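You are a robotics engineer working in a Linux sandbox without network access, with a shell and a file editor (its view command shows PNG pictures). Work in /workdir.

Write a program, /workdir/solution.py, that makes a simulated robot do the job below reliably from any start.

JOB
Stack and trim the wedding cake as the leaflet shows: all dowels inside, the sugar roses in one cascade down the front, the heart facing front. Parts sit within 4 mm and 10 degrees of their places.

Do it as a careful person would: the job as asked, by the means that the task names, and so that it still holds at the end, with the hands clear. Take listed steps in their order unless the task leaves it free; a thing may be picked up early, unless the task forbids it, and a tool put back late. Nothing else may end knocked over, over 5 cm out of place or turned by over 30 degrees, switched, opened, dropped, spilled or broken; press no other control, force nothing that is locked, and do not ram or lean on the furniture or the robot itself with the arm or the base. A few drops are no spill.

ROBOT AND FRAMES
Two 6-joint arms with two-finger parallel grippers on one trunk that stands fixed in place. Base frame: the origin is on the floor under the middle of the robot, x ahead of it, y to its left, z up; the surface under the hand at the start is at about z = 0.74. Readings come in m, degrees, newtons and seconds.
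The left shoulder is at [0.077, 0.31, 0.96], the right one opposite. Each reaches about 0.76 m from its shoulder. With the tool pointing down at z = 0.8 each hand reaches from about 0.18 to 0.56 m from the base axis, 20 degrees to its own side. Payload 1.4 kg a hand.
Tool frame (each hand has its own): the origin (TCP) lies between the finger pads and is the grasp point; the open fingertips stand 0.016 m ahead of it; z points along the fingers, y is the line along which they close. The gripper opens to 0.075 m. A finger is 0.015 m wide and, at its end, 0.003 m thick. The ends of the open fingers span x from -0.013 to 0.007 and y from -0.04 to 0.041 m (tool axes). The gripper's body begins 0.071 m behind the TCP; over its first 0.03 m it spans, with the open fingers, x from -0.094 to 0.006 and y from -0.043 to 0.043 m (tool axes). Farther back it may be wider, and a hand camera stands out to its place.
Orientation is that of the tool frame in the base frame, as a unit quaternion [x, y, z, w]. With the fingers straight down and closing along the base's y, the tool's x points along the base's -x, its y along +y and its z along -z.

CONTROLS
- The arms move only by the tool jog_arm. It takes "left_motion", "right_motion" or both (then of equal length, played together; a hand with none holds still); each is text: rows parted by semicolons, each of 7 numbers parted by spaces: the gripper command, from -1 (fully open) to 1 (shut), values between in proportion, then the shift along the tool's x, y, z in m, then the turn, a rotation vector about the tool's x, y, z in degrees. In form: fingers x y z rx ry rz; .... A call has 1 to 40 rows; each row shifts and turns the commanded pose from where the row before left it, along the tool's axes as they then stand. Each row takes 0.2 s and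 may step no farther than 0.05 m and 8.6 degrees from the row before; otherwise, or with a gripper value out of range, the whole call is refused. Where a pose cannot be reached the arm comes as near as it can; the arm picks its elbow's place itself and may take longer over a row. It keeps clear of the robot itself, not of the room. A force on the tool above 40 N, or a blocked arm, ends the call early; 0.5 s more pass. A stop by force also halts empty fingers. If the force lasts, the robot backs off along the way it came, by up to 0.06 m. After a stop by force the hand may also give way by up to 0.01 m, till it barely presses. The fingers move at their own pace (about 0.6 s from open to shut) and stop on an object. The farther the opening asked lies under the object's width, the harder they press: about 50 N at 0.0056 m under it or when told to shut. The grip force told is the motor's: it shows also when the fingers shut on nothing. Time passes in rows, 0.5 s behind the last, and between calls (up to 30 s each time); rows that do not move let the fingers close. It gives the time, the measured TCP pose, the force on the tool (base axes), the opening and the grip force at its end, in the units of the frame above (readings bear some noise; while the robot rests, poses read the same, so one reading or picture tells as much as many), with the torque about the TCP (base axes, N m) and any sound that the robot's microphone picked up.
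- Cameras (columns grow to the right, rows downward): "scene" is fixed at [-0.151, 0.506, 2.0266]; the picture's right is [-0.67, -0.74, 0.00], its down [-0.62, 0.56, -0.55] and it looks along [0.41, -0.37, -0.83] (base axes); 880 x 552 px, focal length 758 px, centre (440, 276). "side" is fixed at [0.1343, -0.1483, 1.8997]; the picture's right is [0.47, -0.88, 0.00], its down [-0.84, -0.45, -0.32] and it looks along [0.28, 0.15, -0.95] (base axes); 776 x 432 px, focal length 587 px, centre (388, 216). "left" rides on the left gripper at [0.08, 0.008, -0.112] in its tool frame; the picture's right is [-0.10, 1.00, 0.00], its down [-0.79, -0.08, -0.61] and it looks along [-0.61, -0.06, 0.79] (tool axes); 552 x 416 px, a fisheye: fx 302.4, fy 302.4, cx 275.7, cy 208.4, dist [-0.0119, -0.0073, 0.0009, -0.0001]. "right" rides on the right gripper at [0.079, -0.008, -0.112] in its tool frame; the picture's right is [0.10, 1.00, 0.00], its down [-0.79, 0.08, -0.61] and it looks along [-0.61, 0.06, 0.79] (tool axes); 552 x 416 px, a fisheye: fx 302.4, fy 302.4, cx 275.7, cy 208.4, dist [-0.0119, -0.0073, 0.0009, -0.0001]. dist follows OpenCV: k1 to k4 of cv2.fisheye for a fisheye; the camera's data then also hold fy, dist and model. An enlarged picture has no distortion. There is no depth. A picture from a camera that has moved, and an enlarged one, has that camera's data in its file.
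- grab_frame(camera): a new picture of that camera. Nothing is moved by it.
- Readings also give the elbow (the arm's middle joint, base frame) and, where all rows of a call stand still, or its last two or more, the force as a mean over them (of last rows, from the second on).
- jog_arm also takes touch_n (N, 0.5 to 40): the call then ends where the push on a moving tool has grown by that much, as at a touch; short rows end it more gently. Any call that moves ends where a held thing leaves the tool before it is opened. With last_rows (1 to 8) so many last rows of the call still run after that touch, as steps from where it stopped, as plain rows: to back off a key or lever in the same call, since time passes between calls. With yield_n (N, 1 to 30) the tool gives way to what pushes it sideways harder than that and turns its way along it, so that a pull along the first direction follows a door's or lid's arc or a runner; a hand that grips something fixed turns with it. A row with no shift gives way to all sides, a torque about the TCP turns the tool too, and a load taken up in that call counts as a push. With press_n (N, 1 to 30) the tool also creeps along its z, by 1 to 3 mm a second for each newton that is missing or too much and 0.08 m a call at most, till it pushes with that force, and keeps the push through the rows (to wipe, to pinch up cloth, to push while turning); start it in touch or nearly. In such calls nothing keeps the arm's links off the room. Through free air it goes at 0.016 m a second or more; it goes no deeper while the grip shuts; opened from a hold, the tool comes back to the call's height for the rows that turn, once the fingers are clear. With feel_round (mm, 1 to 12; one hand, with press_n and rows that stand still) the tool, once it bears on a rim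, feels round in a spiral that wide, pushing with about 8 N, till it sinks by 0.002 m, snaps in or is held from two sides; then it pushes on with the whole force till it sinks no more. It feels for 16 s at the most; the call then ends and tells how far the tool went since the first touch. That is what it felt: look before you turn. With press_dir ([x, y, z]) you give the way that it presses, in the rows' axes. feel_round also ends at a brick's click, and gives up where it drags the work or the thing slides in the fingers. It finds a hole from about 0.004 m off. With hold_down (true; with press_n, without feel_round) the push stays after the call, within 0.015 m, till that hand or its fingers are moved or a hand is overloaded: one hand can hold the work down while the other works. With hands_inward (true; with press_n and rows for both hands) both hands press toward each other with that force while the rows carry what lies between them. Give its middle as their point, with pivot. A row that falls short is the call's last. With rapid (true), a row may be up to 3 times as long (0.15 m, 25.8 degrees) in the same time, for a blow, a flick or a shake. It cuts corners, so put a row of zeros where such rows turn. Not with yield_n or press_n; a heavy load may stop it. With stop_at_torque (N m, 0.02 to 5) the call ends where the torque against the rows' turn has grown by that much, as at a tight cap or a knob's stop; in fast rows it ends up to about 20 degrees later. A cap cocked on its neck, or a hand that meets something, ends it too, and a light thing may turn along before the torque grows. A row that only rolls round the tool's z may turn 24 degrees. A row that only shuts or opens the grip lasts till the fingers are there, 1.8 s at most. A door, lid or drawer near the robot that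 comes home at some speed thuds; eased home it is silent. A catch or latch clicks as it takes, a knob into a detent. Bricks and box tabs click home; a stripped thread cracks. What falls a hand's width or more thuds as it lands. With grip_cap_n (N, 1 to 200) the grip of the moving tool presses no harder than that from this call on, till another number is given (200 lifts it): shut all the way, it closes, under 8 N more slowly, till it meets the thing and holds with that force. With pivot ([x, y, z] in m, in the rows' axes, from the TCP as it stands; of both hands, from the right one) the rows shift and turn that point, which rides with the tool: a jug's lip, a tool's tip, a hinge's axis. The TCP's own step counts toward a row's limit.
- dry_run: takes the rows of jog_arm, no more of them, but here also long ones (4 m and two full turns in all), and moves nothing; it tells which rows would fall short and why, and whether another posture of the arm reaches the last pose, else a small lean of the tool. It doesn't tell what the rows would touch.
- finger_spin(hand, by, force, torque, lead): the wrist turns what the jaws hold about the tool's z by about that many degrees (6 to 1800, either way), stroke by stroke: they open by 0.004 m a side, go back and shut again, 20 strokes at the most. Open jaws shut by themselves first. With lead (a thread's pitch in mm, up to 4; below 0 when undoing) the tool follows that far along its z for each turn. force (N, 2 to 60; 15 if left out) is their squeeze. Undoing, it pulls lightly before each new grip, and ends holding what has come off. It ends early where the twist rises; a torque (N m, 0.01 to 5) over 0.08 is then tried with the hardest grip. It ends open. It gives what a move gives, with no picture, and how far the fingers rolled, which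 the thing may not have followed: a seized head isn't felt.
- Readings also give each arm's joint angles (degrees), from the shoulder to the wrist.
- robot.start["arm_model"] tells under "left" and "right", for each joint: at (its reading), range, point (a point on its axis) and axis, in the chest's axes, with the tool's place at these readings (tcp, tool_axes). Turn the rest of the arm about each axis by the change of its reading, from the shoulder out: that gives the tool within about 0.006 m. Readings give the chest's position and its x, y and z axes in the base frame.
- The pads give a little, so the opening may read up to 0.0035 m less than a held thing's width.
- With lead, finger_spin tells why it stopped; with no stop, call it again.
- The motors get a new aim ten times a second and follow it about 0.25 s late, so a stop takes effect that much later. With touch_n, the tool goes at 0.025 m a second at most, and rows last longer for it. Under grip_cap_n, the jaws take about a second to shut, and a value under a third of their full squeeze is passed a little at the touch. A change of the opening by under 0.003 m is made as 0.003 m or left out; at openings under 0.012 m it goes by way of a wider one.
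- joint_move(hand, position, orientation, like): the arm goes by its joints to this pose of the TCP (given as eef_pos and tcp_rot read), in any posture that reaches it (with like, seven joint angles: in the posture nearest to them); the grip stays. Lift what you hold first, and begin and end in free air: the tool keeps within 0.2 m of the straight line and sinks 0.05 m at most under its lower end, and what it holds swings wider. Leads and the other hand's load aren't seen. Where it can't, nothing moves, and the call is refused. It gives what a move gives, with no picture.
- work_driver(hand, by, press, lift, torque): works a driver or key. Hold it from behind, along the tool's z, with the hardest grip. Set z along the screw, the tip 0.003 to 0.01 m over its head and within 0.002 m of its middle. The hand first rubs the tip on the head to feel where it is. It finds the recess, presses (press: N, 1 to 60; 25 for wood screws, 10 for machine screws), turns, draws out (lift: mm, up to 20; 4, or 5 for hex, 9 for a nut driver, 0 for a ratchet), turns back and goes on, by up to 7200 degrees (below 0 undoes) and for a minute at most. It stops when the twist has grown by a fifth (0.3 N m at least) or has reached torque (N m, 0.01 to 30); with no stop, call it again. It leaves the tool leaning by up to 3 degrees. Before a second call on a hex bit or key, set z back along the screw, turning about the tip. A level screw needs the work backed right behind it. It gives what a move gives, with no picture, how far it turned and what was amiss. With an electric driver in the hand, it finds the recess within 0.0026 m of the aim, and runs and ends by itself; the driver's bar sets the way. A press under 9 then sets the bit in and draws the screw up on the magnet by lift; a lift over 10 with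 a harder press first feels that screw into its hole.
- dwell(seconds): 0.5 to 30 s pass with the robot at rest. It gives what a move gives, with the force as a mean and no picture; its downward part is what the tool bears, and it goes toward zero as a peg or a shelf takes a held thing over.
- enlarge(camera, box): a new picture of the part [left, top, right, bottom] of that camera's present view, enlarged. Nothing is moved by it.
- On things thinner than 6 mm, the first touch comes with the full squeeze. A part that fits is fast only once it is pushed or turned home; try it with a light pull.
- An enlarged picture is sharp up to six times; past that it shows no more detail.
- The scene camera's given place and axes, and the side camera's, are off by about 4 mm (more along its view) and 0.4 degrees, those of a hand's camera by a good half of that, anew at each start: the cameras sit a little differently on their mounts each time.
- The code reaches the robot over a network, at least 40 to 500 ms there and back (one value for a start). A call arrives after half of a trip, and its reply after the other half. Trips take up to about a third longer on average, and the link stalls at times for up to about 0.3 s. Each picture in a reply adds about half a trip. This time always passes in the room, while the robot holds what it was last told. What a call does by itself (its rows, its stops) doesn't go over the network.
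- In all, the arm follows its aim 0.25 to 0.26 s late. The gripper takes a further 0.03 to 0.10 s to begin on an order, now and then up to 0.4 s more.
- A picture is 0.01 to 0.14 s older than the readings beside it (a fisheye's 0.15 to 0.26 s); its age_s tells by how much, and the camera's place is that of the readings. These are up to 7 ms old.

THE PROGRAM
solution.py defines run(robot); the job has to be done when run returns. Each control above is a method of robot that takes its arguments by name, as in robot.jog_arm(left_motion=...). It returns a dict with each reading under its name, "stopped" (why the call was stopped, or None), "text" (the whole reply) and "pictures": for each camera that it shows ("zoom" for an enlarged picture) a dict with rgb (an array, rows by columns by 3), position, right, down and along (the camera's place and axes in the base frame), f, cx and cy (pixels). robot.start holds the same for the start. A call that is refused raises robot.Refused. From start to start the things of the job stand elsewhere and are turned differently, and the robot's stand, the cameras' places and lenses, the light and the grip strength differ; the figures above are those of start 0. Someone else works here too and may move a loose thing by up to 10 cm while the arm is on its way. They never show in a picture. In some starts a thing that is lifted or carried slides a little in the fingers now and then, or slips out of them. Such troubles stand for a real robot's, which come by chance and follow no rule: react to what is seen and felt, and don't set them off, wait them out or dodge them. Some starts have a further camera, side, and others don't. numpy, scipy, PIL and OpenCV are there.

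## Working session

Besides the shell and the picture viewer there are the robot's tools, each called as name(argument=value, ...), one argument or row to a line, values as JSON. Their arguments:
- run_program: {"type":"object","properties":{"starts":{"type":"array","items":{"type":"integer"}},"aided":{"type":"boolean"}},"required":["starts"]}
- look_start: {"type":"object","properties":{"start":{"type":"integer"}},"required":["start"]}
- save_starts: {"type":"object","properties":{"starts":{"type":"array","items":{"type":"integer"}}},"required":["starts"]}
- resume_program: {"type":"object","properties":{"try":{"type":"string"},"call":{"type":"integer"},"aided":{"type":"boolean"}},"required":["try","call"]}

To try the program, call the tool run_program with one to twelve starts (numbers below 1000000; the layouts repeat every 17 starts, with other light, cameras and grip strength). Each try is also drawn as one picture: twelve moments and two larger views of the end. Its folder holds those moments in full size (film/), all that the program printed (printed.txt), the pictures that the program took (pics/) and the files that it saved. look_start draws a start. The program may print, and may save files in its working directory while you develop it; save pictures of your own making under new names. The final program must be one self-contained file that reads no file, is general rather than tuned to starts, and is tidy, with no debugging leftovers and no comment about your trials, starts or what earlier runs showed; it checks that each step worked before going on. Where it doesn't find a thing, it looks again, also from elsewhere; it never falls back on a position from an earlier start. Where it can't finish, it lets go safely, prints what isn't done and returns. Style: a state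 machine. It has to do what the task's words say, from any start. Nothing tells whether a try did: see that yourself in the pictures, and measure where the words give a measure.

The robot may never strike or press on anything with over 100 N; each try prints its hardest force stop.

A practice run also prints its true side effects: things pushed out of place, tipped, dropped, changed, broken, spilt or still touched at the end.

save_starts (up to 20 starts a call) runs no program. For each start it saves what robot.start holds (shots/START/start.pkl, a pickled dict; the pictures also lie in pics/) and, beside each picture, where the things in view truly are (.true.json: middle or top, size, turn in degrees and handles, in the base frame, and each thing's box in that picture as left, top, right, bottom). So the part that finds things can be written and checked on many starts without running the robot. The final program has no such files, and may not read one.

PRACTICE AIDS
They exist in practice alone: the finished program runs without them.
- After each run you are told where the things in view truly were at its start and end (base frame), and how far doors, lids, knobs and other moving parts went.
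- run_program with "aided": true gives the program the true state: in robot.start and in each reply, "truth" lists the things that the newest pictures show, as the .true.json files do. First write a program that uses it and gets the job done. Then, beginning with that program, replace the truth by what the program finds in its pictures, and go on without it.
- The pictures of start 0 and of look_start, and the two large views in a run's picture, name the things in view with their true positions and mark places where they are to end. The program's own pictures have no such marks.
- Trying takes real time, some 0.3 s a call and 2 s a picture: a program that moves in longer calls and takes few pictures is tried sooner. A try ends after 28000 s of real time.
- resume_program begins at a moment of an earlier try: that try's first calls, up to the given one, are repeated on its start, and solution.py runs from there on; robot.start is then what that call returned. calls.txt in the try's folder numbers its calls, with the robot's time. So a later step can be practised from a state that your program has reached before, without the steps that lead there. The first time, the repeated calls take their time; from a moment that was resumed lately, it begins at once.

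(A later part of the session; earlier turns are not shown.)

```bash
cd /workdir && cat src/d_things.py src/c_model.py
```

```text
# ----------------------------------------------------------------------------------------------
# The things of the job (sizes in millimetres)
# ----------------------------------------------------------------------------------------------
TABLE = 0.74
PEG_DIAGONAL = 0.0168
SPRINGS_BACK = 0.175    # the share of its width that a gripped tier regains
TRUNK = Model([Solid(boxed([(318, 892, 740), (318, 892, 847)]))]
              + [Solid(lathe([(58, 847), (58, 1000)], (0.06, side, 0), 12)) for side in (-0.3, 0.3)])

# A way to hold a part: the TCP's height over its origin and distance short of its axis; the headings (from its
# own yaw) and the lean of the hand that suit it; the opening to approach with; the opening and force of the grip;
# the leans that keep the fingers clear of the part; and a cost for a way that is second best.
Hold = namedtuple("Hold", "height short headings lean opening width force leans cost", defaults=(range(16, 73, 4), 0))
ANY_HEADING = np.arange(-180, 180, 10)


class Thing:
    """A shape and its believed place: an offset from its carrier (a thing or a hand), or from the base frame."""

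    def __init__(self, name, model, rise=0.0, colour=None, footprint=None, period=360, holes=()):
        self.name, self.model, self.plain = name, model, model
        self.rise = rise * MM          # height of its origin above its foot
        self.colour = colour
        self.footprint = footprint     # lower and upper rim of its main body
        self.period = period           # the turn after which it looks the same
        self.holes = list(holes)       # middle and diameter of each
        self.sure = 0.68               # the share of its edges that a picture must confirm
        self.holds = []
        self.falls = []                # the ways in which it comes to lie if it topples, as changes from standing
        self.turning_holds = []        # holds that only serve to turn it as it lies
        self.weight = 0.0              # in newtons, where it is enough to bend the arm
        self.soft = False
        self.scales = np.ones(2)       # a soft thing is narrower along a diagonal at which it is, or was, gripped
        self.carrier, self.offset, self.parts = None, None, []
        self.is_reference = False      # both arms take their bearings from it; its front is toward the robot
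        self.done = False

    @property
    def pose(self):
        return self.offset if self.carrier is None else self.carrier.pose @ self.offset

    @property
    def place(self):
        return self.pose[:3, 3]

    def put(self, offset, carrier=None):
        if self.carrier is not None:
            self.carrier.parts.remove(self)
        if carrier is not None:
            carrier.parts.append(self)
        self.carrier, self.offset = carrier, offset
        return self

    def fall_at(self, placed):
        """How it lies on the table in this pose: one of its falls, or no change if it stands."""
        return min([np.eye(4), *self.falls], key=lambda fall: tilt_of(placed @ inverse(fall)))

    def stances(self, fall):
        """All its turns on one spot of the table, if it lies in this way."""
        return [upright((0, 0, 0), yaw) @ fall for yaw in range(0, 360 if tilt_of(fall) else self.period, 15)]

    def reshape(self, scales):
        if self.soft:
            self.scales, self.model = scales, self.plain.moved(stretched(scales))

    @property
    def base(self):
        """The thing on the table that carries it."""
        return self.carrier.base if isinstance(self.carrier, Thing) else self

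    @property
    def foot(self):
        return carry(self.pose, -self.rise * UP)

    @property
    def height(self):
        return max(solid.points[:, 2].max() for solid in self.model.solids) + self.rise

    @property
    def radius(self):
        return length(self.model.solids[0].points[:, :2]).max()

    def whole(self, weight=1.0):
        """Its model together with everything that it carries, whose edges get the given weight."""
        return sum((part.whole().moved(part.offset, weight) for part in self.parts), self.model)

    def placed(self):
        return self.whole().moved(self.pose)


def rims(holes, weight):
    return [(lathe([(diameter / 2, 0)], hole), weight) for hole, diameter in holes]


def make_tier(name, radius, height, peg, dowel_holes=(), rose_holes=()):
    """The origin is the middle of the top face; at yaw 0 the tier stands as the leaflet shows it."""
    rounded = [(radius - 2.8 + 2.8 * np.cos(a), 2.8 * np.sin(a) - 2.8) for a in np.radians([0, 45, 90])]
    solids = [Solid(lathe([(radius, 10 - height), *rounded], sides=48)),
              Solid(lathe([(radius + 0.3, -height), (radius + 0.3, 10 - height)], sides=48), 0.3),
              Solid(boxed([(12, 12, 0), (12, 12, peg - 3), (8, 8, peg)]))]
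    creases = [(boxed([(12, 12, 0), (12, 12, peg - 3)])[[corner, corner + 4]], 0.4) for corner in range(4)]
    footprint = lathe([(radius, 15 - height)]), lathe([(radius, 0)])
    holes = [(hole, 13) for hole in dowel_holes] + [(hole, 6.5) for hole in rose_holes]
    tier = Thing(name, Model(solids, creases + rims(holes, 2)), height, "cream", footprint, 360 if holes else 90, holes)
    tier.peg, tier.dowel_holes, tier.rose_holes = peg * MM, list(dowel_holes), list(rose_holes)
    tier.soft, tier.weight = True, 1.65e-5 * radius ** 2 * height
    tier.holds = [Hold(20 * MM, 0, (-135, -45, 45, 135), 30, 0.034, 0.014, 5)]
    return tier


def make_large_tier():
    tier = make_tier("large tier", 100, 80, 30, polar(46 * MM, [-45, 45, -135, 135]), polar(88 * MM, [124, 154, 184]))
    tier.model += Model([Solid(lathe([(118, -80), (118, -81)], sides=48), 0.5), Solid(lathe([(90, -81), (90, -110)]), 0)])
    tier.rise, tier.sure, tier.is_reference = 110 * MM, 0.56, True
    return tier


def make_dowel(name, size):
    """The origin is the lower tip."""
    dowel = Thing(name, Model([Solid(lathe([(4.5, 0), (6, 2.1), (6, size - 2.1), (4.5, size)]))]), period=10)
    dowel.stem = size * MM
    dowel.holds = [Hold((size - 8) * MM, 0, ANY_HEADING, 35, 0.032, 0.011, 25)]
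    return dowel


def make_rose():
    """The origin is the tip of the stem."""
    rose = Thing("rose", Model([Solid(lathe([(1.75, 0), (2.75, 1.5), (2.75, 30)], sides=16)),
                                Solid(lathe([(11, 28), (13.5, 37), (7, 42)]), 0.3)]), period=10)
    rose.stem, rose.pinkness, rose.sure = 26 * MM, 0.0, 0.6
    rose.holds = [Hold(45 * MM, 6 * MM, ANY_HEADING, 40, 0.044, 0.029, 10)]
    return rose


def make_holder(name, depth, width, diameter, sunk, slots):
    """A wooden block whose origin is the middle of its top face; slots lists (x, y, part)."""
    body = boxed([(depth, width, -28), (depth, width, 0)])
    holes = [MM * np.array([x, y, 0.0]) for x, y, _ in slots]
    lines = [(body[4:], 0.5)] + rims([(hole, diameter) for hole in holes], 0.7)
    holder = Thing(name, Model([Solid(body)], lines), 28, "wood", (body[:4], body[4:]))
    for hole, (_, _, part) in zip(holes, slots):
        part.put(pose(hole - sunk * MM * UP), holder)
    return holder


def make_heart():
    """The origin is the middle of its foot; at yaw 0 it faces front."""
    foot = boxed([(22, 22, 0), (22, 22, 30)])
    bead = lathe([(2.6 * np.cos(a), 2.6 * np.sin(a)) for a in np.radians([-70, -35, 0, 35, 70])], sides=8)
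    bends = MM * np.array([(0, 0, 31.6), (0, 24.3, 55), (0, 27.6, 66), (0, 21.8, 74.4), (0, 13, 77.8), (0, 4, 73.9), (0, 0, 66.3)])
    wire = [Solid(np.vstack([bead + a * [1, side, 1], bead + b * [1, side, 1]]), 0.4)
            for side in (-1, 1) for a, b in zip(bends, bends[1:])]
    heart = Thing("heart", Model([Solid(foot), *wire], [(foot[4:], 0.5)]), 0, "gold", (foot[:4] + 0.004 * UP, foot[4:] - 0.004 * UP), 180)
    heart.sure = 0.6
    heart.falls = [pose(height * MM * UP, turned(turn)) @ pose(-15 * MM * UP) for turn, height in (((0, 100, 0), 13.4), ((74, 0, 0), 14.8))]
    heart.holds = [Hold(29 * MM, 4 * MM, (-90, 90), 40, 0.044, 0.021, 15),
                   Hold(27 * MM, 17.5 * MM, (0, 180), 48, 0.072, 0.021, 15, range(44, 73, 4), 2)]
    heart.turning_holds = [Hold(15 * MM, 16 * MM, (0, 90, 180, -90), 105, 0.05, 0.021, 15, range(76, 131, 6)),
                           Hold(15 * MM, -16 * MM, (0, 90, 180, -90), -75, 0.05, 0.021, 15, range(-110, -45, 6))]
    return heart


def make_leaflet():
    """The origin is the middle of its lower front edge."""
    sheet = MM * np.array([(x + thick, y, z) for x, z in ((0, 0), (152, 261)) for y in (-212.5, 212.5) for thick in (0, 2)])
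    return Thing("leaflet", Model([Solid(sheet), Solid(np.vstack([sheet * [1, 0.97, 0.97] + [0.003, 0, 0], sheet * [1.2, 0.97, 0]]), 0)]))


class Slot:
    """A place for a part of some kind: its seat on the host that takes it, and how far it slides to get there."""

    def __init__(self, kind, host, plain_seat, depth=0.0, let_go=0.0, is_hole=False):
        self.kind, self.host, self.plain_seat, self.depth, self.is_hole = kind, host, plain_seat, depth, is_hole
        self.let_go = let_go    # the height over the seat at which the fingers open

    def __str__(self):
        return f"{self.kind} on the {self.host.name}"

    @property
    def seat(self):
        if self.host is None:
            return self.plain_seat
        return pose(carry(stretched(self.host.scales), self.plain_seat[:3, 3]))

    @property
    def pose(self):
        return self.seat if self.host is None else self.host.pose @ self.seat

    @property
    def mouth(self):
        """Where the part's foot begins to go in: the top of the hole or the tip of the peg."""
        return self.pose[:3, 3] + self.depth * UP if self.is_hole else self.host.place + self.depth * UP


def hole_for(kind, part, tier, hole, guided):
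    return Slot(kind, tier, pose(hole - part.stem * UP), part.stem, part.stem - guided, True)


def peg_for(part, tier):
    """The grip narrows a soft tier's socket, so that it takes only the peg's tip till the fingers ease."""
    return Slot(part.name, tier, pose(part.rise * UP), tier.peg, tier.peg - 0.004 if part.soft else 0.001)


class World:
    """Everything that is on the table."""

    def __init__(self):
        self.large = make_large_tier()
        self.medium = make_tier("medium tier", 70, 62, 30, polar(29 * MM, [0, -120, 120]), polar(58 * MM, [186, 230]))
        self.small = make_tier("small tier", 42.5, 56, 24)
        self.long_dowels = [make_dowel("long dowel", 76) for _ in range(4)]
        self.short_dowels = [make_dowel("short dowel", 58) for _ in range(3)]
        self.roses = [make_rose() for _ in range(5)]
        self.rack = make_holder("dowel rack", 90, 200, 13.6, 20,
                                [(25, y, dowel) for y, dowel in zip((-75, -25, 25, 75), self.long_dowels)]
                                + [(-25, y, dowel) for y, dowel in zip((-50, 0, 50), self.short_dowels)])
        self.block = make_holder("flower block", 95, 170, 7.6, 16,
                                 [(*at, rose) for at, rose in zip(((27, -60), (27, 0), (27, 60), (-27, -30), (-27, 30)), self.roses)])
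        self.heart, self.leaflet = make_heart(), make_leaflet()
        self.things = [self.large, self.leaflet, self.medium, self.small, self.rack, self.block, self.heart,
                       *self.long_dowels, *self.short_dowels, *self.roses]
        self.setbacks, self.dice = 0, np.random.default_rng(0)

    def whim(self, shape):
        """Costs by chance, so that a step that has failed is not tried in just the same way again."""
        return self.dice.uniform(0, min(1.2 * self.setbacks, 4), shape)

    def leaflet_steps(self):
        """The slots in the order in which the leaflet fills them."""
        large, medium = self.large, self.medium
        roses = [(tier, hole) for tier in (large, medium) for hole in tier.rose_holes]
        return [*(hole_for("long dowel", self.long_dowels[0], large, hole, 0.03) for hole in large.dowel_holes),
                peg_for(medium, large),
                *(hole_for("short dowel", self.short_dowels[0], medium, hole, 0.026) for hole in medium.dowel_holes),
                peg_for(self.small, medium),
                *(hole_for(colour + " rose", self.roses[0], tier, hole, 0.018)
                  for colour, (tier, hole) in zip(("blue", "pink", "blue", "pink", "blue"), roses)),
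                peg_for(self.heart, self.small)]

    def spare(self, kind):
        """The parts of a kind that have yet to be set; one that is already somewhere on the cake comes first."""
        parts = [thing for thing in self.things if thing.name == kind and not thing.done]
        return [part for part in parts if part.base is self.large] or parts

    def unknown(self):
        """The things that have to be found."""
        return [thing for thing in self.things if thing.offset is None and thing is not self.leaflet]

    def cake_around(self, host):
        """The cake with the marks of one tier alone, since each has some play on its peg."""
        def shape(thing):
            return sum(map(shape, thing.parts), thing.model.moved(thing.pose, float(thing.colour == "cream")))
        return Model(shape(self.large).solids, host.model.moved(host.pose).lines)

    def standing(self, but=None):
        """The things that are known to stand on the table itself."""
        return [thing for thing in self.things if thing.carrier is None and thing.offset is not None and thing is not but]

    def obstacles(self, but=None):
        def shape(thing):
            parts = (shape(part) for part in thing.parts if part is not but)
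            return sum(parts, thing.model.moved(thing.pose))
        return sum((shape(thing) for thing in self.standing(but)), TRUNK)


# ----------------------------------------------------------------------------------------------
# Shapes: convex solids, and lines drawn on them
# ----------------------------------------------------------------------------------------------
class Solid:
    """The convex hull of some points. Its outline counts as an edge with the given weight."""

    def __init__(self, points, weight=1.0, planes=None):
        self.points, self.weight = np.asarray(points, float).reshape(-1, 3), weight
        self.planes = np.unique(ConvexHull(self.points).equations.round(6), axis=0) if planes is None else planes
        self.middle = (self.points.min(0) + self.points.max(0)) / 2
        self.radius = length(self.points - self.middle).max()

    def moved(self, matrix, weight):
        return Solid(carry(matrix, self.points), self.weight * weight, self.planes @ inverse(matrix))

    def entry(self, eye, rays):
        """How far along each unit ray the solid begins; infinite where the ray misses it."""
        distance = np.full(len(rays), np.inf)
        offset = self.middle - eye
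        near = offset @ offset - (rays @ offset) ** 2 < self.radius ** 2
        if near.any():
            rate = rays[near] @ self.planes[:, :3].T
            rate[rate == 0] = 1e-12
            cross = -(self.planes[:, :3] @ eye + self.planes[:, 3]) / rate
            enters = np.where(rate < 0, cross, -np.inf).max(1)
            leaves = np.where(rate > 0, cross, np.inf).min(1)
            distance[near] = np.where((enters < leaves) & (enters > 0), enters, np.inf)
        return distance

    def outline(self, eye):
        """The corners of the silhouette as it is seen from the eye."""
        along = unit(self.middle - eye)
        across = unit(np.cross(along, [0.31, 0.53, 0.79]))
        local = (self.points - eye) @ np.array([across, np.cross(along, across), along]).T
        flat = 1000 * local[:, :2] / np.maximum(local[:, 2:], 1e-4)
        return self.points[cv2.convexHull(flat.astype(np.float32), returnPoints=False)[:, 0]]


def lathe(profile, at=(0, 0, 0), sides=24):
    """The points of a round body; the profile lists (radius, height) in millimetres."""
    angles = np.arange(sides) * 360 / sides
    grown = MM / np.cos(np.pi / sides) ** 0.7
    return np.concatenate([polar(radius * grown, angles, z * MM) for radius, z in profile]) + at


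def boxed(profile):
    """The points of a body with corners; the profile lists (depth, width, height) in millimetres."""
    return MM * np.array([[sx * depth / 2, sy * width / 2, z] for depth, width, z in profile
                          for sx, sy in ((-1, -1), (-1, 1), (1, 1), (1, -1))])


def along_loop(corners, spacing, least=12):
    """Evenly spaced points on a closed line, and the line's direction at them."""
    closed = np.vstack([corners, corners[:1]])
    way = np.concatenate([[0], np.cumsum(length(np.diff(closed, axis=0)))])
    count = max(least, int(way[-1] / spacing))
    steps = (np.arange(count) + 0.5) * way[-1] / count
    piece = np.searchsorted(way, steps) - 1
    direction = unit(closed[piece + 1] - closed[piece])
    return closed[piece] + direction * (steps - way[piece])[:, None], direction


class Model:
    """Solids, and closed lines drawn on them (the rims of holes, the edges of faces)."""

    def __init__(self, solids=(), lines=()):
        self.solids, self.lines = list(solids), list(lines)

    def __add__(self, other):
        return Model(self.solids + other.solids, self.lines + other.lines)

    def moved(self, matrix, weight=1.0):
        return Model([solid.moved(matrix, weight) for solid in self.solids],
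                     [(carry(matrix, line), own * weight) for line, own in self.lines])

    def bulk(self):
        """The radius of a ball around its first solid that holds it all."""
        return max(length(solid.points - self.solids[0].middle).max() for solid in self.solids)

    def clearance(self, points, far=0.1):
        """The distance of each point from the solids, rather too small than too great, and at most far."""
        distance = np.full(points.shape[:-1], far)
        for solid in self.solids:
            around = length(points - solid.middle) - solid.radius
            near = around < distance
            if near.any():
                faces = (points[near] @ solid.planes[:, :3].T + solid.planes[:, 3]).max(1)
                distance[near] = np.minimum(distance[near], np.maximum(faces, around[near]))
        return distance

    def edges(self, eye, spacing):
        """Points on the edges that the eye sees, the edges' direction there, and their weights."""
        loops = [(solid.outline(eye), solid.weight, index) for index, solid in enumerate(self.solids) if solid.weight]
        loops += [(line, weight, -1) for line, weight in self.lines if weight]
        pieces = [along_loop(line, spacing) for line, _, _ in loops]
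        points, directions = (np.concatenate(column) for column in zip(*pieces))
        weights, owners = np.repeat([loop[1:] for loop in loops], [len(piece[0]) for piece in pieces], axis=0).T
        rays, distance = unit(points - eye), length(points - eye)
        seen = np.ones(len(points), bool)
        for index, solid in enumerate(self.solids):
            seen &= (owners == index) | (solid.entry(eye, rays) > distance - 0.0006)
        return points[seen], directions[seen], weights[seen]
```

```bash
cd /workdir && cat src/a_geom.py src/b_view.py src/e_fit.py; cat tools/dev.py
```

```text
import copy
import itertools
from collections import namedtuple

import cv2
import numpy as np
from numpy.linalg import inv as inverse
from scipy.spatial import ConvexHull
from scipy.spatial.transform import Rotation

# ----------------------------------------------------------------------------------------------
# Geometry (metres and degrees; a pose is a 4 x 4 matrix)
# ----------------------------------------------------------------------------------------------
MM = 0.001
UP = np.array([0.0, 0.0, 1.0])


def pose(position=(0, 0, 0), axes=None):
    matrix = np.eye(4)
    matrix[:3, 3] = position
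    if axes is not None:
        matrix[:3, :3] = axes
    return matrix


def turned(vector):
    """The rotation matrix of a rotation vector in degrees."""
    return cv2.Rodrigues(np.radians(np.asarray(vector, float)))[0]


def turn_of(axes):
    """The rotation vector in degrees of a rotation matrix."""
    return np.degrees(Rotation.from_matrix(axes).as_rotvec())


def upright(position, yaw=0.0):
    return pose(position, turned(UP * yaw))


def raised(matrix, height):
    return pose(height * UP) @ matrix


def nudged(matrix, change):
    """Shifted by the first three numbers, and turned about its own origin by the next three (base axes)."""
    return pose(matrix[:3, 3] + change[:3], turned(change[3:6]) @ matrix[:3, :3])


def stretched(scales):
    """Scales along the two diagonals between x and y."""
    diagonals = upright((0, 0, 0), 45)
    return diagonals @ np.diag([*scales, 1, 1]) @ diagonals.T


def carry(matrix, points):
    return np.asarray(points, float) @ matrix[:3, :3].T + matrix[:3, 3]


def yaw_of(matrix):
    return np.degrees(np.arctan2(matrix[1, 0] - matrix[0, 1], matrix[0, 0] + matrix[1, 1]))


def tilt_of(matrix):
    return np.degrees(np.arccos(np.clip(matrix[2, 2], -1, 1)))


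def wrap(angle, period=360):
    return (angle + period / 2) % period - period / 2


def polar(radius, angle, z=0.0):
    angle = np.radians(angle)
    return np.stack(np.broadcast_arrays(radius * np.cos(angle), radius * np.sin(angle), z), -1)


def length(vector):
    return np.linalg.norm(vector, axis=-1)


def unit(vector):
    return vector / np.maximum(length(vector), 1e-12)[..., None]

# ----------------------------------------------------------------------------------------------
# Pictures
# ----------------------------------------------------------------------------------------------
def ramp(value, low, high):
    return np.clip((value - low) / (high - low), 0, 1)


class View:
    """A picture together with the camera that took it."""

    def __init__(self, picture):
        self.colours = cv2.GaussianBlur(np.asarray(picture["rgb"], np.float32), (0, 0), 0.8)
        self.size = np.array(self.colours.shape[1::-1])
        self.eye = np.array(picture["position"], float)
        u, _, v = np.linalg.svd(np.array([picture["right"], picture["down"], picture["along"]], float))
        self.axes = u @ v
        self.f = picture["f"]
        self.centre = np.array([picture["cx"], picture["cy"]]) - 0.5
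        self.fisheye = picture["dist"] if picture.get("model") == "fisheye" else None
        self.hidden = np.zeros(self.colours.shape[:2], np.uint8)

    def move(self, matrix):
        self.eye, self.axes = carry(matrix, self.eye), self.axes @ matrix[:3, :3].T

    def project(self, points):
        """Pixels of points given in the base frame."""
        local = (points - self.eye) @ self.axes.T
        if self.fisheye is None:
            return self.centre + self.f * local[..., :2] / np.maximum(local[..., 2:], 1e-3)
        aside = np.maximum(length(local[..., :2]), 1e-9)
        angle = np.arctan2(aside, local[..., 2])
        bent = angle * np.polyval([*self.fisheye[::-1], 1], np.minimum(angle, 1.4) ** 2)
        return self.centre + self.f * local[..., :2] * (bent / aside)[..., None]

    def behind(self, models, margin=0.002):
        """This view with the parts masked that the models cover."""
        masked = copy.copy(self)
        masked.hidden = self.hidden.copy()
        for solid in (solid for model in models for solid in model.solids):
            depth = (solid.middle - self.eye) @ self.axes[2]
            if depth > 0.02:
                rim = along_loop(solid.outline(self.eye), 0.004)[0]
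                corners = [np.clip(self.project(rim), -8000, 8000).round().astype(np.int32)]
                cv2.fillPoly(masked.hidden, corners, 1)
                cv2.polylines(masked.hidden, corners, True, 1, int(2 * margin * self.f / depth) + 1)
        return masked

    def shows(self, pixels):
        inside = np.all((pixels > 2) & (pixels < self.size - 3), -1)
        if self.fisheye is not None:
            inside &= length(pixels - self.centre) < 1.03 * self.f
        return inside & (self.sample(self.hidden, pixels)[..., 0] == 0)

    @staticmethod
    def sample(image, pixels):
        grid = pixels.astype(np.float32).reshape(pixels.shape[0], -1, 2)
        values = cv2.remap(image, grid, None, cv2.INTER_LINEAR, borderMode=cv2.BORDER_REPLICATE)
        return values.reshape(*pixels.shape[:-1], -1)

    def tones(self, pixels):
        """Brightness, redness and yellowness at the pixels, on a log scale."""
        red, green, blue = np.moveaxis(np.log(self.sample(self.colours, pixels) + 20), -1, 0)
        return (red + green + blue) / 3, red - green, (red + green) / 2 - blue

    def likeness(self, colour, points):
        """How well the picture has the named colour at the points, from 0 to 1."""
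        bright, red, yellow = self.tones(self.project(points))
        if colour == "cream":
            return ramp(bright, 4.55, 4.8) * ramp(yellow, 0.0, 0.12) * ramp(red + yellow / 2, 0.46, 0.34)
        if colour == "wood":
            return ramp(red + yellow, 0.08, 0.35) * ramp(bright, 5.45, 5.2)
        if colour == "gold":
            return ramp(yellow, 0.0, 0.2) * ramp(bright, 5.45, 5.2)
        if colour == "pink":
            return ramp(red + yellow, 0.0, 0.3)
        return ramp(red + yellow, 0.0, -0.15)


# ----------------------------------------------------------------------------------------------
# Fitting a model to the edges in a picture
# ----------------------------------------------------------------------------------------------
MOST_TRIES = 36


def best_of(*trials):
    """Of some results of fits, the one that the picture confirms best."""
    return max(trials, key=lambda trial: trial[1])


def nearest_edges(view, points, directions, reach):
    """For each point: its pixel, the edge's normal, the way to the best edge across it, and that edge's strength."""
    pixels = view.project(points)
    tangent = unit(view.project(points + 1e-4 * directions) - pixels)
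    normal = tangent[:, ::-1] * [1, -1]
    steps = np.arange(-reach - 2, reach + 3)
    line = pixels[:, None] + steps[:, None] * normal[:, None]
    profile = sum(view.sample(view.colours, line + side * tangent[:, None]) for side in (-1.5, 0, 1.5)) / 3
    change = length(profile[:, 2:] - profile[:, :-2])
    before, here, after = change[:, :-2], change[:, 1:-1], change[:, 2:]
    strength = here / (profile[:, 2:-2].mean(-1) + 60)
    score = np.minimum(strength, 0.15 + 0.2 * strength) * np.exp(-(steps[2:-2] / reach) ** 2)
    score *= (here >= after) & (here > before)
    best = np.arange(len(points)), score.argmax(1)
    bend = np.minimum(before[best] - 2 * here[best] + after[best], -1e-9)
    offset = steps[2:-2][best[1]] + np.clip(0.5 * (before[best] - after[best]) / bend, -0.5, 0.5)
    usable = (score[best] > 0) & view.shows(pixels) & view.shows(pixels + offset[:, None] * normal)
    return pixels, normal, offset, usable * ramp(strength[best], 0.02, 0.08)


def edge_table(view, model, placed, slopes, window, scale):
    """A row for each point on the model's visible edges: the way in pixels to the picture's edge, that edge's
    strength, the point's weight, the window, and how far each of the slopes of the pose moves the point that way."""
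    local, directions, weights = model.edges(carry(inverse(placed), view.eye), 5 / scale)
    shown = np.flatnonzero(view.shows(view.project(carry(placed, local)))) if len(local) else []
    if len(shown) < 10:
        return np.zeros((0, 4 + len(slopes)))
    points = carry(placed, local[shown])
    pixels, normal, offset, strength = nearest_edges(view, points, directions[shown] @ placed[:3, :3].T, window)
    slide = np.stack([((view.project(points + 1e-5 * axis) - pixels) * normal).sum(1) for axis in np.eye(3)], 1) / 1e-5
    rates = np.stack([(carry(slope, local[shown]) * slide).sum(1) for slope in slopes], 1)
    return np.c_[offset, strength, weights[shown], np.full(len(shown), window), rates]


def adjust(sights, place, spread, reach):
    """Finds the values with which the edges of some models lie on those of the pictures.

    sights: pairs of a view and a model. place(values): the pose of each of the models.
    spread: how far each value may be from zero.
    reach: how far from the models' edges the pictures are searched at first, in metres (for all, or for each).
    Returns the values, and for each sight the share of the visible edges that the picture confirms.
    """
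    spread, values = np.array(spread, float), np.zeros(len(spread))
    scales = np.array([view.f / length(view.eye - carry(placed, model.solids[0].middle))
                       for (view, model), placed in zip(sights, place(values))])
    widest = np.clip(reach * scales, 3, 60)
    for windows in [*np.geomspace(widest, 3, 1 + int(2.5 * np.log(widest.max() / 3))).round().astype(int), [3] * len(sights)]:
        poses = np.array(place(values))
        slopes = np.stack([(place(values + 1e-3 * step) - poses) / 1e-3 for step in np.diag(spread)], 1)
        tables = [edge_table(*sight, *details) for sight, *details in zip(sights, poses, slopes, windows, scales)]
        table, step = np.vstack(tables), np.zeros(len(spread))
        (offset, strength, weights, window), rates = table[:, :4].T, table[:, 4:]
        for width in np.geomspace(window, np.maximum(0.7, window / 5), 6):
            trust = 0.25 * weights * strength / (width + (offset - rates @ step) ** 2 / width) ** 2
            step = np.linalg.solve(rates.T @ (rates * trust[:, None]) + np.eye(len(step)), rates.T @ (trust * offset) - values / spread)
        values = values + step * spread
    confirmed = [(table[:, 1] > 0.15) & (abs(table[:, 0] - table[:, 4:] @ step) < max(1.0, 0.0003 * scale))
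                 for table, scale in zip(tables, scales)]
    return values, np.array([table[:, 2] @ good / (table[:, 2].sum() + 3) for table, good in zip(tables, confirmed)])


def fit(view, model, guess, spread, reach):
    """Moves one model from a guess, which may be off by the spread (three shifts, three turns), onto one picture."""
    values, qualities = adjust([(view, model)], lambda values: [nudged(guess, values)], spread, reach)
    return nudged(guess, values), qualities[0]


def likely_shifts(view, model, guess, limits, step):
    """Shifts within the limits that bring the model's edges near the picture's, with their scores, the best first."""
    local, directions, weights = model.edges(carry(inverse(guess), view.eye), max(0.002, model.bulk() / 25))
    points, directions = carry(guess, local), directions @ guess[:3, :3].T
    shown = np.flatnonzero(view.shows(view.project(points))) if len(points) else []
    if len(shown) < 10:
        return []
    shown = shown[::1 + len(shown) // 120]
    points, directions, weights = points[shown], directions[shown], weights[shown]
    across = 0.7 * step * unit(np.cross(directions, points - view.eye))
    aside = view.project(points + across) - view.project(points)
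    shifts = np.array(list(itertools.product(*(step * np.arange(-count, count + 1) for count in (np.array(limits) / step).round()))))
    pixels = view.project(points + shifts[:, None])
    left, right = view.sample(view.colours, pixels + aside), view.sample(view.colours, pixels - aside)
    strength = ramp(length(left - right) / ((left + right).mean(-1) / 2 + 60), 0.03, 0.2) * view.shows(pixels)
    scores, found = strength @ weights / weights.sum(), []
    sight = unit(points.mean(0) - view.eye)
    while len(found) < MOST_TRIES and scores.max() > 0:
        best = scores.argmax()
        found.append((scores[best], shifts[best]))
        scores[length(np.cross(shifts - shifts[best], sight)) < 1.6 * step] = 0
    return found


def seek(view, model, guesses, spread, rounds=2):
    """Like fit, but for several guesses that may each be off by twice the spread."""
    limits = 2 * np.array(spread[:3])
    step = min(max(limits.max() / 8, 0.003), model.bulk() / 12)
    limits = np.minimum(limits, 8 * step)
    starts = [(score, pose(shift) @ guess) for guess in guesses for score, shift in likely_shifts(view, model, guess, limits, step)]
    best = guesses[0], 0.0
    for tries, (_, start) in enumerate(sorted(starts, key=lambda start: -start[0])[:MOST_TRIES]):
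        best = best_of(best, fit(view, model, start, spread, 1.4 * step))
        if best[1] > max(0.85 - 0.015 * tries, 0.72):
            return best
    if rounds > 1:
        best = best_of(best, seek(view, model, [best[0]], np.multiply(spread, (0.5, 0.5, 0.5, 1, 1, 1)), rounds - 1))
    return best

# ---- development logging (not part of the final program)
import os, pickle, time as _time
np.set_printoptions(precision=1, suppress=True, linewidth=220)
_TXT=open('texts.txt','w'); _LOG=open('log.txt','w'); _ST={'t':0,'n':0,'pic':0,'robot':None}; _MOVES=[]
def note(*a): print('[%3d %5.0f]'%(_ST['n'],_ST['t']),*a,file=_LOG,flush=True)
class _Robot:
    def __init__(s,r): s._r=r; s.start=r.start; s.Refused=r.Refused
    def __getattr__(s,k):
        f=getattr(s._r,k)
        def g(**kw):
            o=f(**kw); _ST['n']+=1; _ST['t']=o.get('time',_ST['t'])
            if k not in('enlarge','grab_frame'): print(_ST['n'],k,repr(o.get('stopped')),o.get('text','').replace('\n',' // '),file=_TXT,flush=True)
            if o.get('stopped'): note('STOP',o['stopped'][:110])
            for w in ('thud','click','crack'):
                if w in o.get('text',''): note('SOUND',[l for l in o['text'].split('\n') if w in l])
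            if 'truth' in o: _ST['truth']=o['truth']
            if k in('jog_arm','dwell'): _ST['last']=o
            return o
        return g
_fit=fit; _adjust=adjust; _FITS={}
def adjust(sights,place,spread,reach):
    v,Q=_adjust(sights,place,spread,reach)
    for (view,model),T,q in zip(sights,place(v),Q):
        eye=carry(inverse(T),view.eye); X=model.edges(eye,5*length(eye-model.solids[0].middle)/view.f)[0]
        if len(X):
            u=view.project(carry(T,X)); _FITS.setdefault(getattr(view,'n',0),[]).append((q,u[view.shows(u)].astype(np.float16),len(sights)))
    return v,Q
def fit(view,model,guess,spread,reach):
    T,q=_fit(view,model,guess,spread,reach)
    _ST['fit']=(q,(T[:3,3]-guess[:3,3])*1000,turn_of(unit(T[:3,:3].T).T@unit(guess[:3,:3].T))); return T,q
_seek=seek
def seek(view,model,guesses,spread,rounds=2):
    T,q=_seek(view,model,guesses,spread,rounds); guess=guesses[0]
    _ST['fit']=(q,(T[:3,3]-guess[:3,3])*1000,turn_of(unit(T[:3,:3].T).T@unit(guess[:3,:3].T))); return T,q
_bt=best_turn
def best_turn(view,thing,placed,slack):
    T,q=_bt(view,thing,placed,slack); _ST['fit']=(q,*_ST['fit'][1:]); return T,q
_look=Camera.look
def _l(c,*a):
    v=_look(c,*a); v.n=_ST['n']; return v
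Camera.look=_l
def _wrap(cls,name,fmt,static=False):
    f=getattr(cls,name)
    def g(*a,**k):
        try: r=f(*a,**k)
        except Trouble as e: note(name,'TROUBLE',e,*(_F() if name!='see_together' else [_ST['both'][0]*10])); raise
        m=fmt(r,*a,**k)
        if m is not None: note(name,*m)
        return r
    setattr(cls,name,staticmethod(g) if static else g)
_F=lambda:('q %.2f'%_ST['fit'][0],_ST['fit'][1],_ST['fit'][2])
_wrap(Watch,'locate',lambda r,s,a,t:(a.name,t.name,*_F(),'at',t.place*1000,'%.1f'%yaw_of(t.pose),'corr',a.shift*1000,turn_of(a.twist)))
_wrap(Watch,'search',lambda r,s,c,v,t,*a:(c.name,t.name,(t.place*1000,round(yaw_of(t.pose))) if r else None,'q %.2f'%_ST.get('fit',[0])[0]))
_wrap(Watch,'register',lambda r,s,a,t:(a.name,t.name,*_F()))
_wrap(Watch,'see_together',lambda r,s,h,w,p,*k:('q',(_ST['both'][0]*100).astype(int),'sq',p.scales*100,'off',(inverse(p.offset)[:3,3])*1000,'lean %.1f'%(180-tilt_of(p.offset)),'H',turn_of(_ST['both'][1][0][:3,:3])))
_wrap(Arm,'close',lambda r,a,f:(a.name,'w %.1f'%(a.opening*1000),_ST['last'][a.name+'_finger_force']))
_go=Arm.go
def _g(a,*goals,**k):
    q0=joints_of(a.root,a.reading); r=_go(a,*goals,**k); e=inverse(goals[-1])@a.pose
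    _MOVES.append((a.name,_ST['n'],q0,joints_of(a.root,a.as_read(goals[-1])),joints_of(a.root,a.command),joints_of(a.root,a.reading),[p.name for p in a.parts],k.get('free',True),r,a.load,a.root))
    note('  go',a.name,len(goals),goals[-1][:3,3]*1000,np.array(heading_and_lean(goals[-1])),'err',(a.pose[:3,3]-goals[-1][:3,3])*1000,'%.1f'%length(turn_of(e[:3,:3])),'w %.1f'%(a.opening*1000),*(['F',np.array(_ST['last'][a.name+'_force'])] if not k.get('free',True) else [])); return r
Arm.go=_g
import sys,types,glob
_M=types.ModuleType('sol'); sys.modules['sol']=_M
for _c in (View,Solid,Model,Thing,Slot,World,Camera,Arm,Watch,Job,Hold,Plan): _c.__module__='sol'; setattr(_M,_c.__name__,_c)
View.__getstate__=lambda s:{**s.__dict__,'colours':None,'hidden':None}
View.__copy__=lambda s:(lambda v:(v.__dict__.update(s.__dict__),v)[1])(View.__new__(View))
class _P(pickle.Pickler):
    def persistent_id(s,o): return 'robot' if isinstance(o,_Robot) else None
class _U(pickle.Unpickler):
    def persistent_load(s,i): return _ST['robot']
os.makedirs('ck',exist_ok=True)
def _state(name):
    f=getattr(Job,name)
    def g(job,*a):
        note('=====',name); _ST['job']=job
        with open('ck/%d.pkl'%_ST['n'],'wb') as o: _P(o).dump((name,job))
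        return f(job,*a)
    g.__name__=name; setattr(Job,name,g)
for _n in 'survey choose approach grip set_down carry align enter seat release check press recover finish give_up put_back pick_up'.split():
    if hasattr(Job,_n): _state(_n)
def _snap(name):
    f=getattr(Watch,name)
    def g(*a,**k):
        if _ST.get('job') and not os.path.exists('ck/%d.pkl'%_ST['n']):
            with open('ck/%d.pkl'%_ST['n'],'wb') as o: _P(o).dump((name,_ST['job']))
        return f(*a,**k)
    setattr(Watch,name,g)
for _n in ('locate','see_together','off_seat'): _snap(_n)
def restore(path):
    name,job=_U(open(path,'rb')).load(); W=World(); _ST['n']=int(os.path.basename(path)[:-4])
    for old,new in zip(job.world.things,W.things):
        for k,v in new.__dict__.items():
            if k not in('carrier','offset','parts','name','pinkness','scales','done') or not hasattr(old,k): setattr(old,k,v)
    for t in job.world.things:
        if t.__dict__.get('squash',1)!=1: t.scales=np.where(abs(polar(1,[45,135])@t.offset[1,:3])>0.7,t.squash,1); t.squash=1
        t.reshape(t.scales)
    for s in [*job.todo,job.slot,job.origin]:
        if s is not None and 'seat' in s.__dict__: s.plain_seat=s.__dict__.pop('seat')
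    steps=job.world.leaflet_steps()[-len(job.todo):] if job.todo else []
    if [s.kind for s in steps]==[s.kind for s in job.todo]:
        for old,new in zip(job.todo,steps): old.__dict__.update(new.__dict__)
    for k,v in W.__dict__.items():
        if not hasattr(job.world,k): setattr(job.world,k,v)
    for k,v in Job(_ST['robot0']).__dict__.items():
        if not hasattr(job,k): setattr(job,k,v)
    job.robot=_ST['robot']
    if job.hold is None and job.part is not None: job.hold=job.part.holds[0]
    return name,job
_print=print
def print(*a,**k):
    if 'file' not in k: note('PRINT',*a)
    _print(*a,**k)
_run=run
def run(robot):
    t0=_time.process_time(); R=_ST['robot']=_Robot(robot); _ST['robot0']=types.SimpleNamespace(start=pickle.load(open(glob.glob('/workdir/shots/*/start.pkl')[0],'rb')))
    try:
        if robot.start.get('time',0)>1:
            name,job=restore(open('/workdir/resume.txt').read().strip()); open('offset.txt','w').write(str(_ST['n']))
            if 'experiment' in globals(): experiment(job,R)
            else: job.run(getattr(job,name))
        else: _run(R)
    finally:
        note('cpu %.0f'%(_time.process_time()-t0)); pickle.dump(_FITS,open('fits.pkl','wb')); pickle.dump(_MOVES,open('moves.pkl','wb'))
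```

```bash
cd /workdir && cat tools/ed.py tools/pl.py tools/mc.py tools/mf.py; grep -n "gaps(" src/*.py tools/*.py x/e13.py; cat x/e13.py; cat my/fall.txt; cat tools/fl.sh
```

```text
def sub(path, old, new, count=1):
    path='/workdir/'+path; s=open(path).read(); assert old in s, (path, old[:70]); open(path,'w').write(s.replace(old,new,count))
def between(path, a, b, new):
    path='/workdir/'+path; s=open(path).read(); i=s.index(a); j=s.index(b,i) if b else len(s); open(path,'w').write(s[:i]+new+s[j:])
exec(open('/workdir/tools/s1.py').read().split("if __name__")[0])
np.set_printoptions(precision=0)
LAST=[0]
def note(*a): LAST[0]=a[1]
class FR:
    def __init__(s,n): s.start=pickle.load(open('/workdir/shots/%d/start.pkl'%n,'rb'))
SV=pickle.load(open('/workdir/my/survey.pkl','rb'))
CAKE=[(.45,-.1),(.4,.1),(.45,-.1),(.4,-.1),(.45,-.1),(.45,-.1),(.4,-.05),(.4,.05),(.45,-.1),(.45,-.05),(.4,.05),(.45,-.1),(.45,-.1),(.4,-.05),(.45,-.05),(.5,0),(.45,0)]
def world(n):
    W=World(); R=FR(n); tp=true_poses(n); W.large.put(upright([*CAKE[n],0.85]))
    for key in ('medium','small','rack','block','heart'):
        th=getattr(W,key)
        if key in tp: th.put(upright([*tp[key][0][:2],TABLE+th.rise],tp[key][1]))
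        else:
            T,q=max((SV[n,c,key] for c in('scene','side')),key=lambda x:x[1])
            if q<0.6:
                r=[t for t in truth(n) if 'rose' in t['name']]; print('block?',q,[(t['name'][:4],t['centre'],t['yaw']) for t in r])
            th.put(upright([*T[:2,3],TABLE+th.rise],yaw_of(T)))
    for r,c in zip(W.roses,'blue pink blue blue pink'.split()): r.name=c+' rose'
    fn='/workdir/my/leaf%d.npy'%n
    if not os.path.exists(fn): np.save(fn,max((find_leaflet(View(R.start['pictures'][c]),W.leaflet,W.large.place) for c in('scene','side')),key=lambda t:t[1])[0])
    W.leaflet.put(np.load(fn)); return W,[Arm(R,'left'),Arm(R,'right')]
if __name__=='__main__':
  for n in map(int,sys.argv[1:]) if len(sys.argv)>1 else range(17):
    W,A=world(n); line='%2d'%n; t0=time.time(); S=W.leaflet_steps()
    for a in A: a.opening=0.014
    if os.environ.get('RH'):
        for r in W.roses: r.hold=r.hold._replace(height=float(os.environ['RH'].split(',')[0])*MM,short=float(os.environ['RH'].split(',')[1])*MM)
    for slot in S:
      for leg in range(2):
        P=best_move(W,A,W.spare(slot.kind) if leg==0 else [P.part],slot); c=P.cost
        if P.cost>3 and leg==0 and 'dowel' not in slot.kind:
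            stops=free_spots(W,P.part) if not slot.is_hole else [[s for s in S[S.index(slot)+1:] if s.kind==slot.kind and s.host is slot.host]]
            P=plan_detour(W,A,P.part,slot,stops,min(P.cost-1.5,20)) or P
        end=P.slot.pose@upright((0,0,0),P.spin)@P.grasp
        if 'dowel' in slot.kind: line+=' %s%.1f'%(P.arm.name[0],P.cost)
        else: line+=' |%s %s%.1f %.0f>%.0f/%.0f'%(slot.kind[0] if P.slot is slot else '(%.0f %s)'%(c,(P.slot.pose[:2,3]-P.part.place[:2])*100),P.arm.name[0],P.cost,heading_and_lean(P.part.pose@P.grasp)[0],*heading_and_lean(end))
        if np.isfinite(P.cost) and P.slot.host is not None:
            T=plan_posts(W,A[1-A.index(P.arm)],P.slot,P.arm,end)[0]; c=LAST[0][0]; B=gripper_balls(.075); H=gripper_balls(.035); dk=pose(polar(-0.05,heading_and_lean(end)[0],0.06))@end; gp=(length(carry(T,B[:,:3])[:,None]-carry(dk,H[:,:3]))-B[:,3:]-H[:,3]).min(); line+=' w%.0f g%.0f l%.0f @%.0f,%.0f'%(c,gp*100,heading_and_lean(T)[1],abs(heading_and_lean(T)[0]-heading_and_lean(end)[0]),100*length((carry(T,A[0].lens.eye)-P.slot.mouth)[:2]))
        P.part.put(P.slot.seat,P.slot.host)
        if P.slot is slot: P.part.done=True; break
    if os.environ.get('RH'): line=' |'.join(x for x in line.split(' |') if x[0] in 'bp(' and 'w' not in x)
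    print(line,'%.0fs'%(time.time()-t0))
"""planner on mixed layouts: mc.py from to"""
exec(open('/workdir/tools/pl.py').read().split("if __name__=='__main__':\n  for n")[0])
import contextlib,io
with contextlib.redirect_stdout(io.StringIO()): BASE=[world(n) for n in range(17)]
def sample(seed):
    g=np.random.default_rng(seed); n=g.integers(17); W0,A=BASE[n]; W=World(); W.large.put(W0.large.pose); W.leaflet.put(W0.leaflet.pose)
    for r,c in zip(W.roses,'blue pink blue blue pink'.split()): r.name=c+' rose'
    for key in ('rack','block','medium','small','heart'):
        th=getattr(W,key)
        for k in range(3000):
            V=BASE[g.integers(17)][0]; o=getattr(V,key); p=o.place+(W.large.place-V.large.place)*[0,g.uniform(),0]+[*g.normal(0,0.025,2),0]
            yaw=yaw_of(o.pose)+g.normal(0,6) if key in('rack','block') else g.uniform(-180,180)
            if p[0]<0.25 or abs(p[1])>0.56 or length((p-A[int(p[1]<0)].root)[:2])>(0.69 if key=='small' else 0.58): continue
            T=upright(p,yaw); pts=carry(T,along_loop(th.footprint[0],0.01)[0])
            if W.obstacles().clearance(np.vstack([pts,pts*[1,1,0]+[0,0,0.775]])).min()>0.03: th.put(T); break
        else: return sample(seed+100000)
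    return W,A
if __name__=='__main__':
  for seed in range(int(sys.argv[1]),int(sys.argv[2])):
    W,A=sample(seed); S=W.leaflet_steps(); line='%3d c%s'%(seed,W.large.place[:2]*100); t0=time.time()
    for a in A: a.opening=0.014
    for slot in S:
      where=W.spare(slot.kind)[0].place[:2]*100
      for leg in range(3):
        P=best_move(W,A,W.spare(slot.kind),slot); c=P.cost
        if P.cost>3 and 'dowel' not in slot.kind:
            stops=free_spots(W,P.part) if not slot.is_hole else [[s for s in S[S.index(slot)+1:] if s.kind==slot.kind and s.host is slot.host]]
            P=plan_detour(W,A,P.part,slot,stops,min(P.cost-1.5,20)) or P
        if P.cost>5.5 or leg==2: line+=' |%s%s %s %s%.1f lean %.0f'%(slot.kind[:7],'' if P.slot is slot else '*',where,P.arm.name[0],P.cost,heading_and_lean(P.grasp)[1])
        P.part.put(P.slot.seat,P.slot.host)
        if P.slot is slot: P.part.done=True; break
    print(line,'%.0fs'%(time.time()-t0),flush=True)
"""planner on fallen hearts: mf.py from to"""
exec(open('/workdir/tools/pl.py').read().split("if __name__=='__main__':\n  for n")[0])
import contextlib,io
for seed in range(int(sys.argv[1]),int(sys.argv[2])):
    g=np.random.default_rng(seed)
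    with contextlib.redirect_stdout(io.StringIO()): W,A=world(seed%17)
    S=W.leaflet_steps()
    for s in S[:-1]: p=W.spare(s.kind)[0]; p.put(s.seat,s.host); p.done=True
    h=W.heart; home=h.place; f=int(g.uniform()<0.2)
    for k in range(100):
        T=upright(home+[*g.normal(0,0.025,2),0],g.uniform(-180,180))@h.falls[f]
        if W.obstacles(h).clearance(np.vstack([s.points for s in h.model.moved(T).solids])).min()>0.002: break
    h.put(T); slot=S[-1]; t0=time.time(); line='%3d %s at %s yaw %4.0f gap %2.0f'%(seed,'flat edge'.split()[f],h.place[:2]*100,yaw_of(T),1000*W.obstacles(h).clearance(carry(T,[[0,0,0.015]]))[0])
    for leg in range(4):
        P=best_move(W,A,[h],slot); c=P.cost
        if P.cost>3: P=plan_detour(W,A,P.part,slot,free_spots(W,h),min(P.cost-1.5,20)) or P
        line+=' |%s %s%.1f h%d lean %.0f %s'%('' if P.slot is slot else '* (%.0f) to %s'%(c,P.slot.pose[:2,3]*100),P.arm.name[0],P.cost,[x is P.hold for x in h.holds+h.turning_holds].index(True),heading_and_lean(P.grasp)[1],np.array(heading_and_lean(h.pose@P.grasp)))
        h.put(P.slot.seat,P.slot.host)
        if P.slot is slot: break
    print(line,'%.0fs'%(time.time()-t0),flush=True)
src/h_plan.py:4:def gaps(obstacles, tools, balls, far=0.1):
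src/h_plan.py:25:    gap = gaps(obstacles, tools[possible], gripper_balls(opening)).min(-1, initial=1)
src/h_plan.py:118:    cost += 8 * shade(obstacles, slot.mouth + 0.002 * UP, eyes) + 20 * ramp(gaps(obstacles, tools, balls), 0.045, 0.01)
src/h_plan.py:119:    cost += 8 * ramp(gaps(hand, tools, balls, 0.14), 0.07, 0.0)
src/h_plan.py:136:    cost = np.minimum(strain(arm, tools), 20) / 2 + 10 * ramp(gaps(obstacles, tools, arm.balls()), 0.026, 0) + 25 * length(shifts)
src/h_plan.py:146:    cost = np.minimum(strain(arm, tools[:, -1]), 20) + 5 * ramp(gaps(obstacles, tools, arm.balls()), 0.02, -0.005).sum(1)
src/h_plan.py:153:    ends = gaps(obstacles, np.array([start, goal]), balls)
src/h_plan.py:171:        lack = (wanted - gaps(obstacles, path, balls)).clip(0).max()
src/j_work.py:324:        if arm is not None and gaps(self.obstacles(arm), arm.pose, arm.balls()) < 0.03:
tools/mh.py:11:        print('  h %4.0f'%wrap(heading+yaw_of(part.pose)),'room',room.min(-1),'joint',room.argmin(-1)); print('         gap ',gaps(W.obstacles(part),T,gripper_balls(hold.opening))*1000)
def experiment(job,R):
    """stands the heart at chosen places and yaws, pushes it over, and lets the job go on"""
    W=job.world; h=W.heart; slot=job.todo[0]
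    for line in open('/workdir/my/fall.txt').read().strip().split(';'):
        x,y,yaw,edge=map(float,line.split()); h.done=False; job.todo=[slot]; note('CASE',line)
        stops=[Slot('heart',None,upright([x+dx,y,TABLE],yaw-90*edge+dy)) for dx in (0,-0.02) for dy in (0,15,-15)]
        plan=min((best_move(W,job.arms,[h],s) for s in stops),key=lambda p:p.cost)
        if np.isinf(plan.cost): print('skip',line); continue
        job.arm,job.part,job.hold,job.slot,job.grasp,job.spin=plan[1:]; yaw=yaw_of(job.slot.pose)+90*edge
        s=job.approach
        while s.__name__!='choose': s=s()
        if h.carrier is not None or length(h.place-job.slot.pose[:3,3])>0.03: print('not moved',line); continue
        arm=job.arm; p=h.place; d=polar(1,yaw); head=np.degrees(np.arctan2(*(p-arm.root)[1::-1]))
        job.travel(arm,hand_pose(p-0.05*d+0.16*UP,head,30)); arm.open(0.012)
        job.move(arm,hand_pose(p-(0.04+0.025*edge)*d+0.075*UP,head,30),pace=0.015); job.move(arm,hand_pose(p+(0.022-0.02*edge)*d+0.075*UP,head,30),pace=0.012,free=False)
        job.move(arm,raised(arm.pose,0.08)); h.put(None); print('case',line)
        job.run(job.recover)
        if job.todo: break
0.50 -0.50 180 0; 0.50 -0.50 -90 0; 0.45 -0.50 100 0; 0.50 -0.50 30 1; 0.42 -0.48 -150 1; 0.33 -0.36 -60 0
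#!/bin/bash
grep -E "CASE|plan |search|PRINT|locate.*heart|close|heights|STOP|SOUND|TROUBLE" /workdir/runs/$1*/log.txt | sed -E 's/  */ /g; s/\[ /[/g; s/ \]/]/g; s/^\[([0-9]+) [0-9]+\]/\1/; s/locate (.).* heart q ([0-9.]+) .* at (\[[^]]*\] [-0-9.]+).*/L\1 \2 \3/; s/heights \[.*\] best//; s/array//; s/heart //' | cut -c1-90 | awk '/CASE/{printf "\n"} {printf "%s | ", $0}'; echo
```

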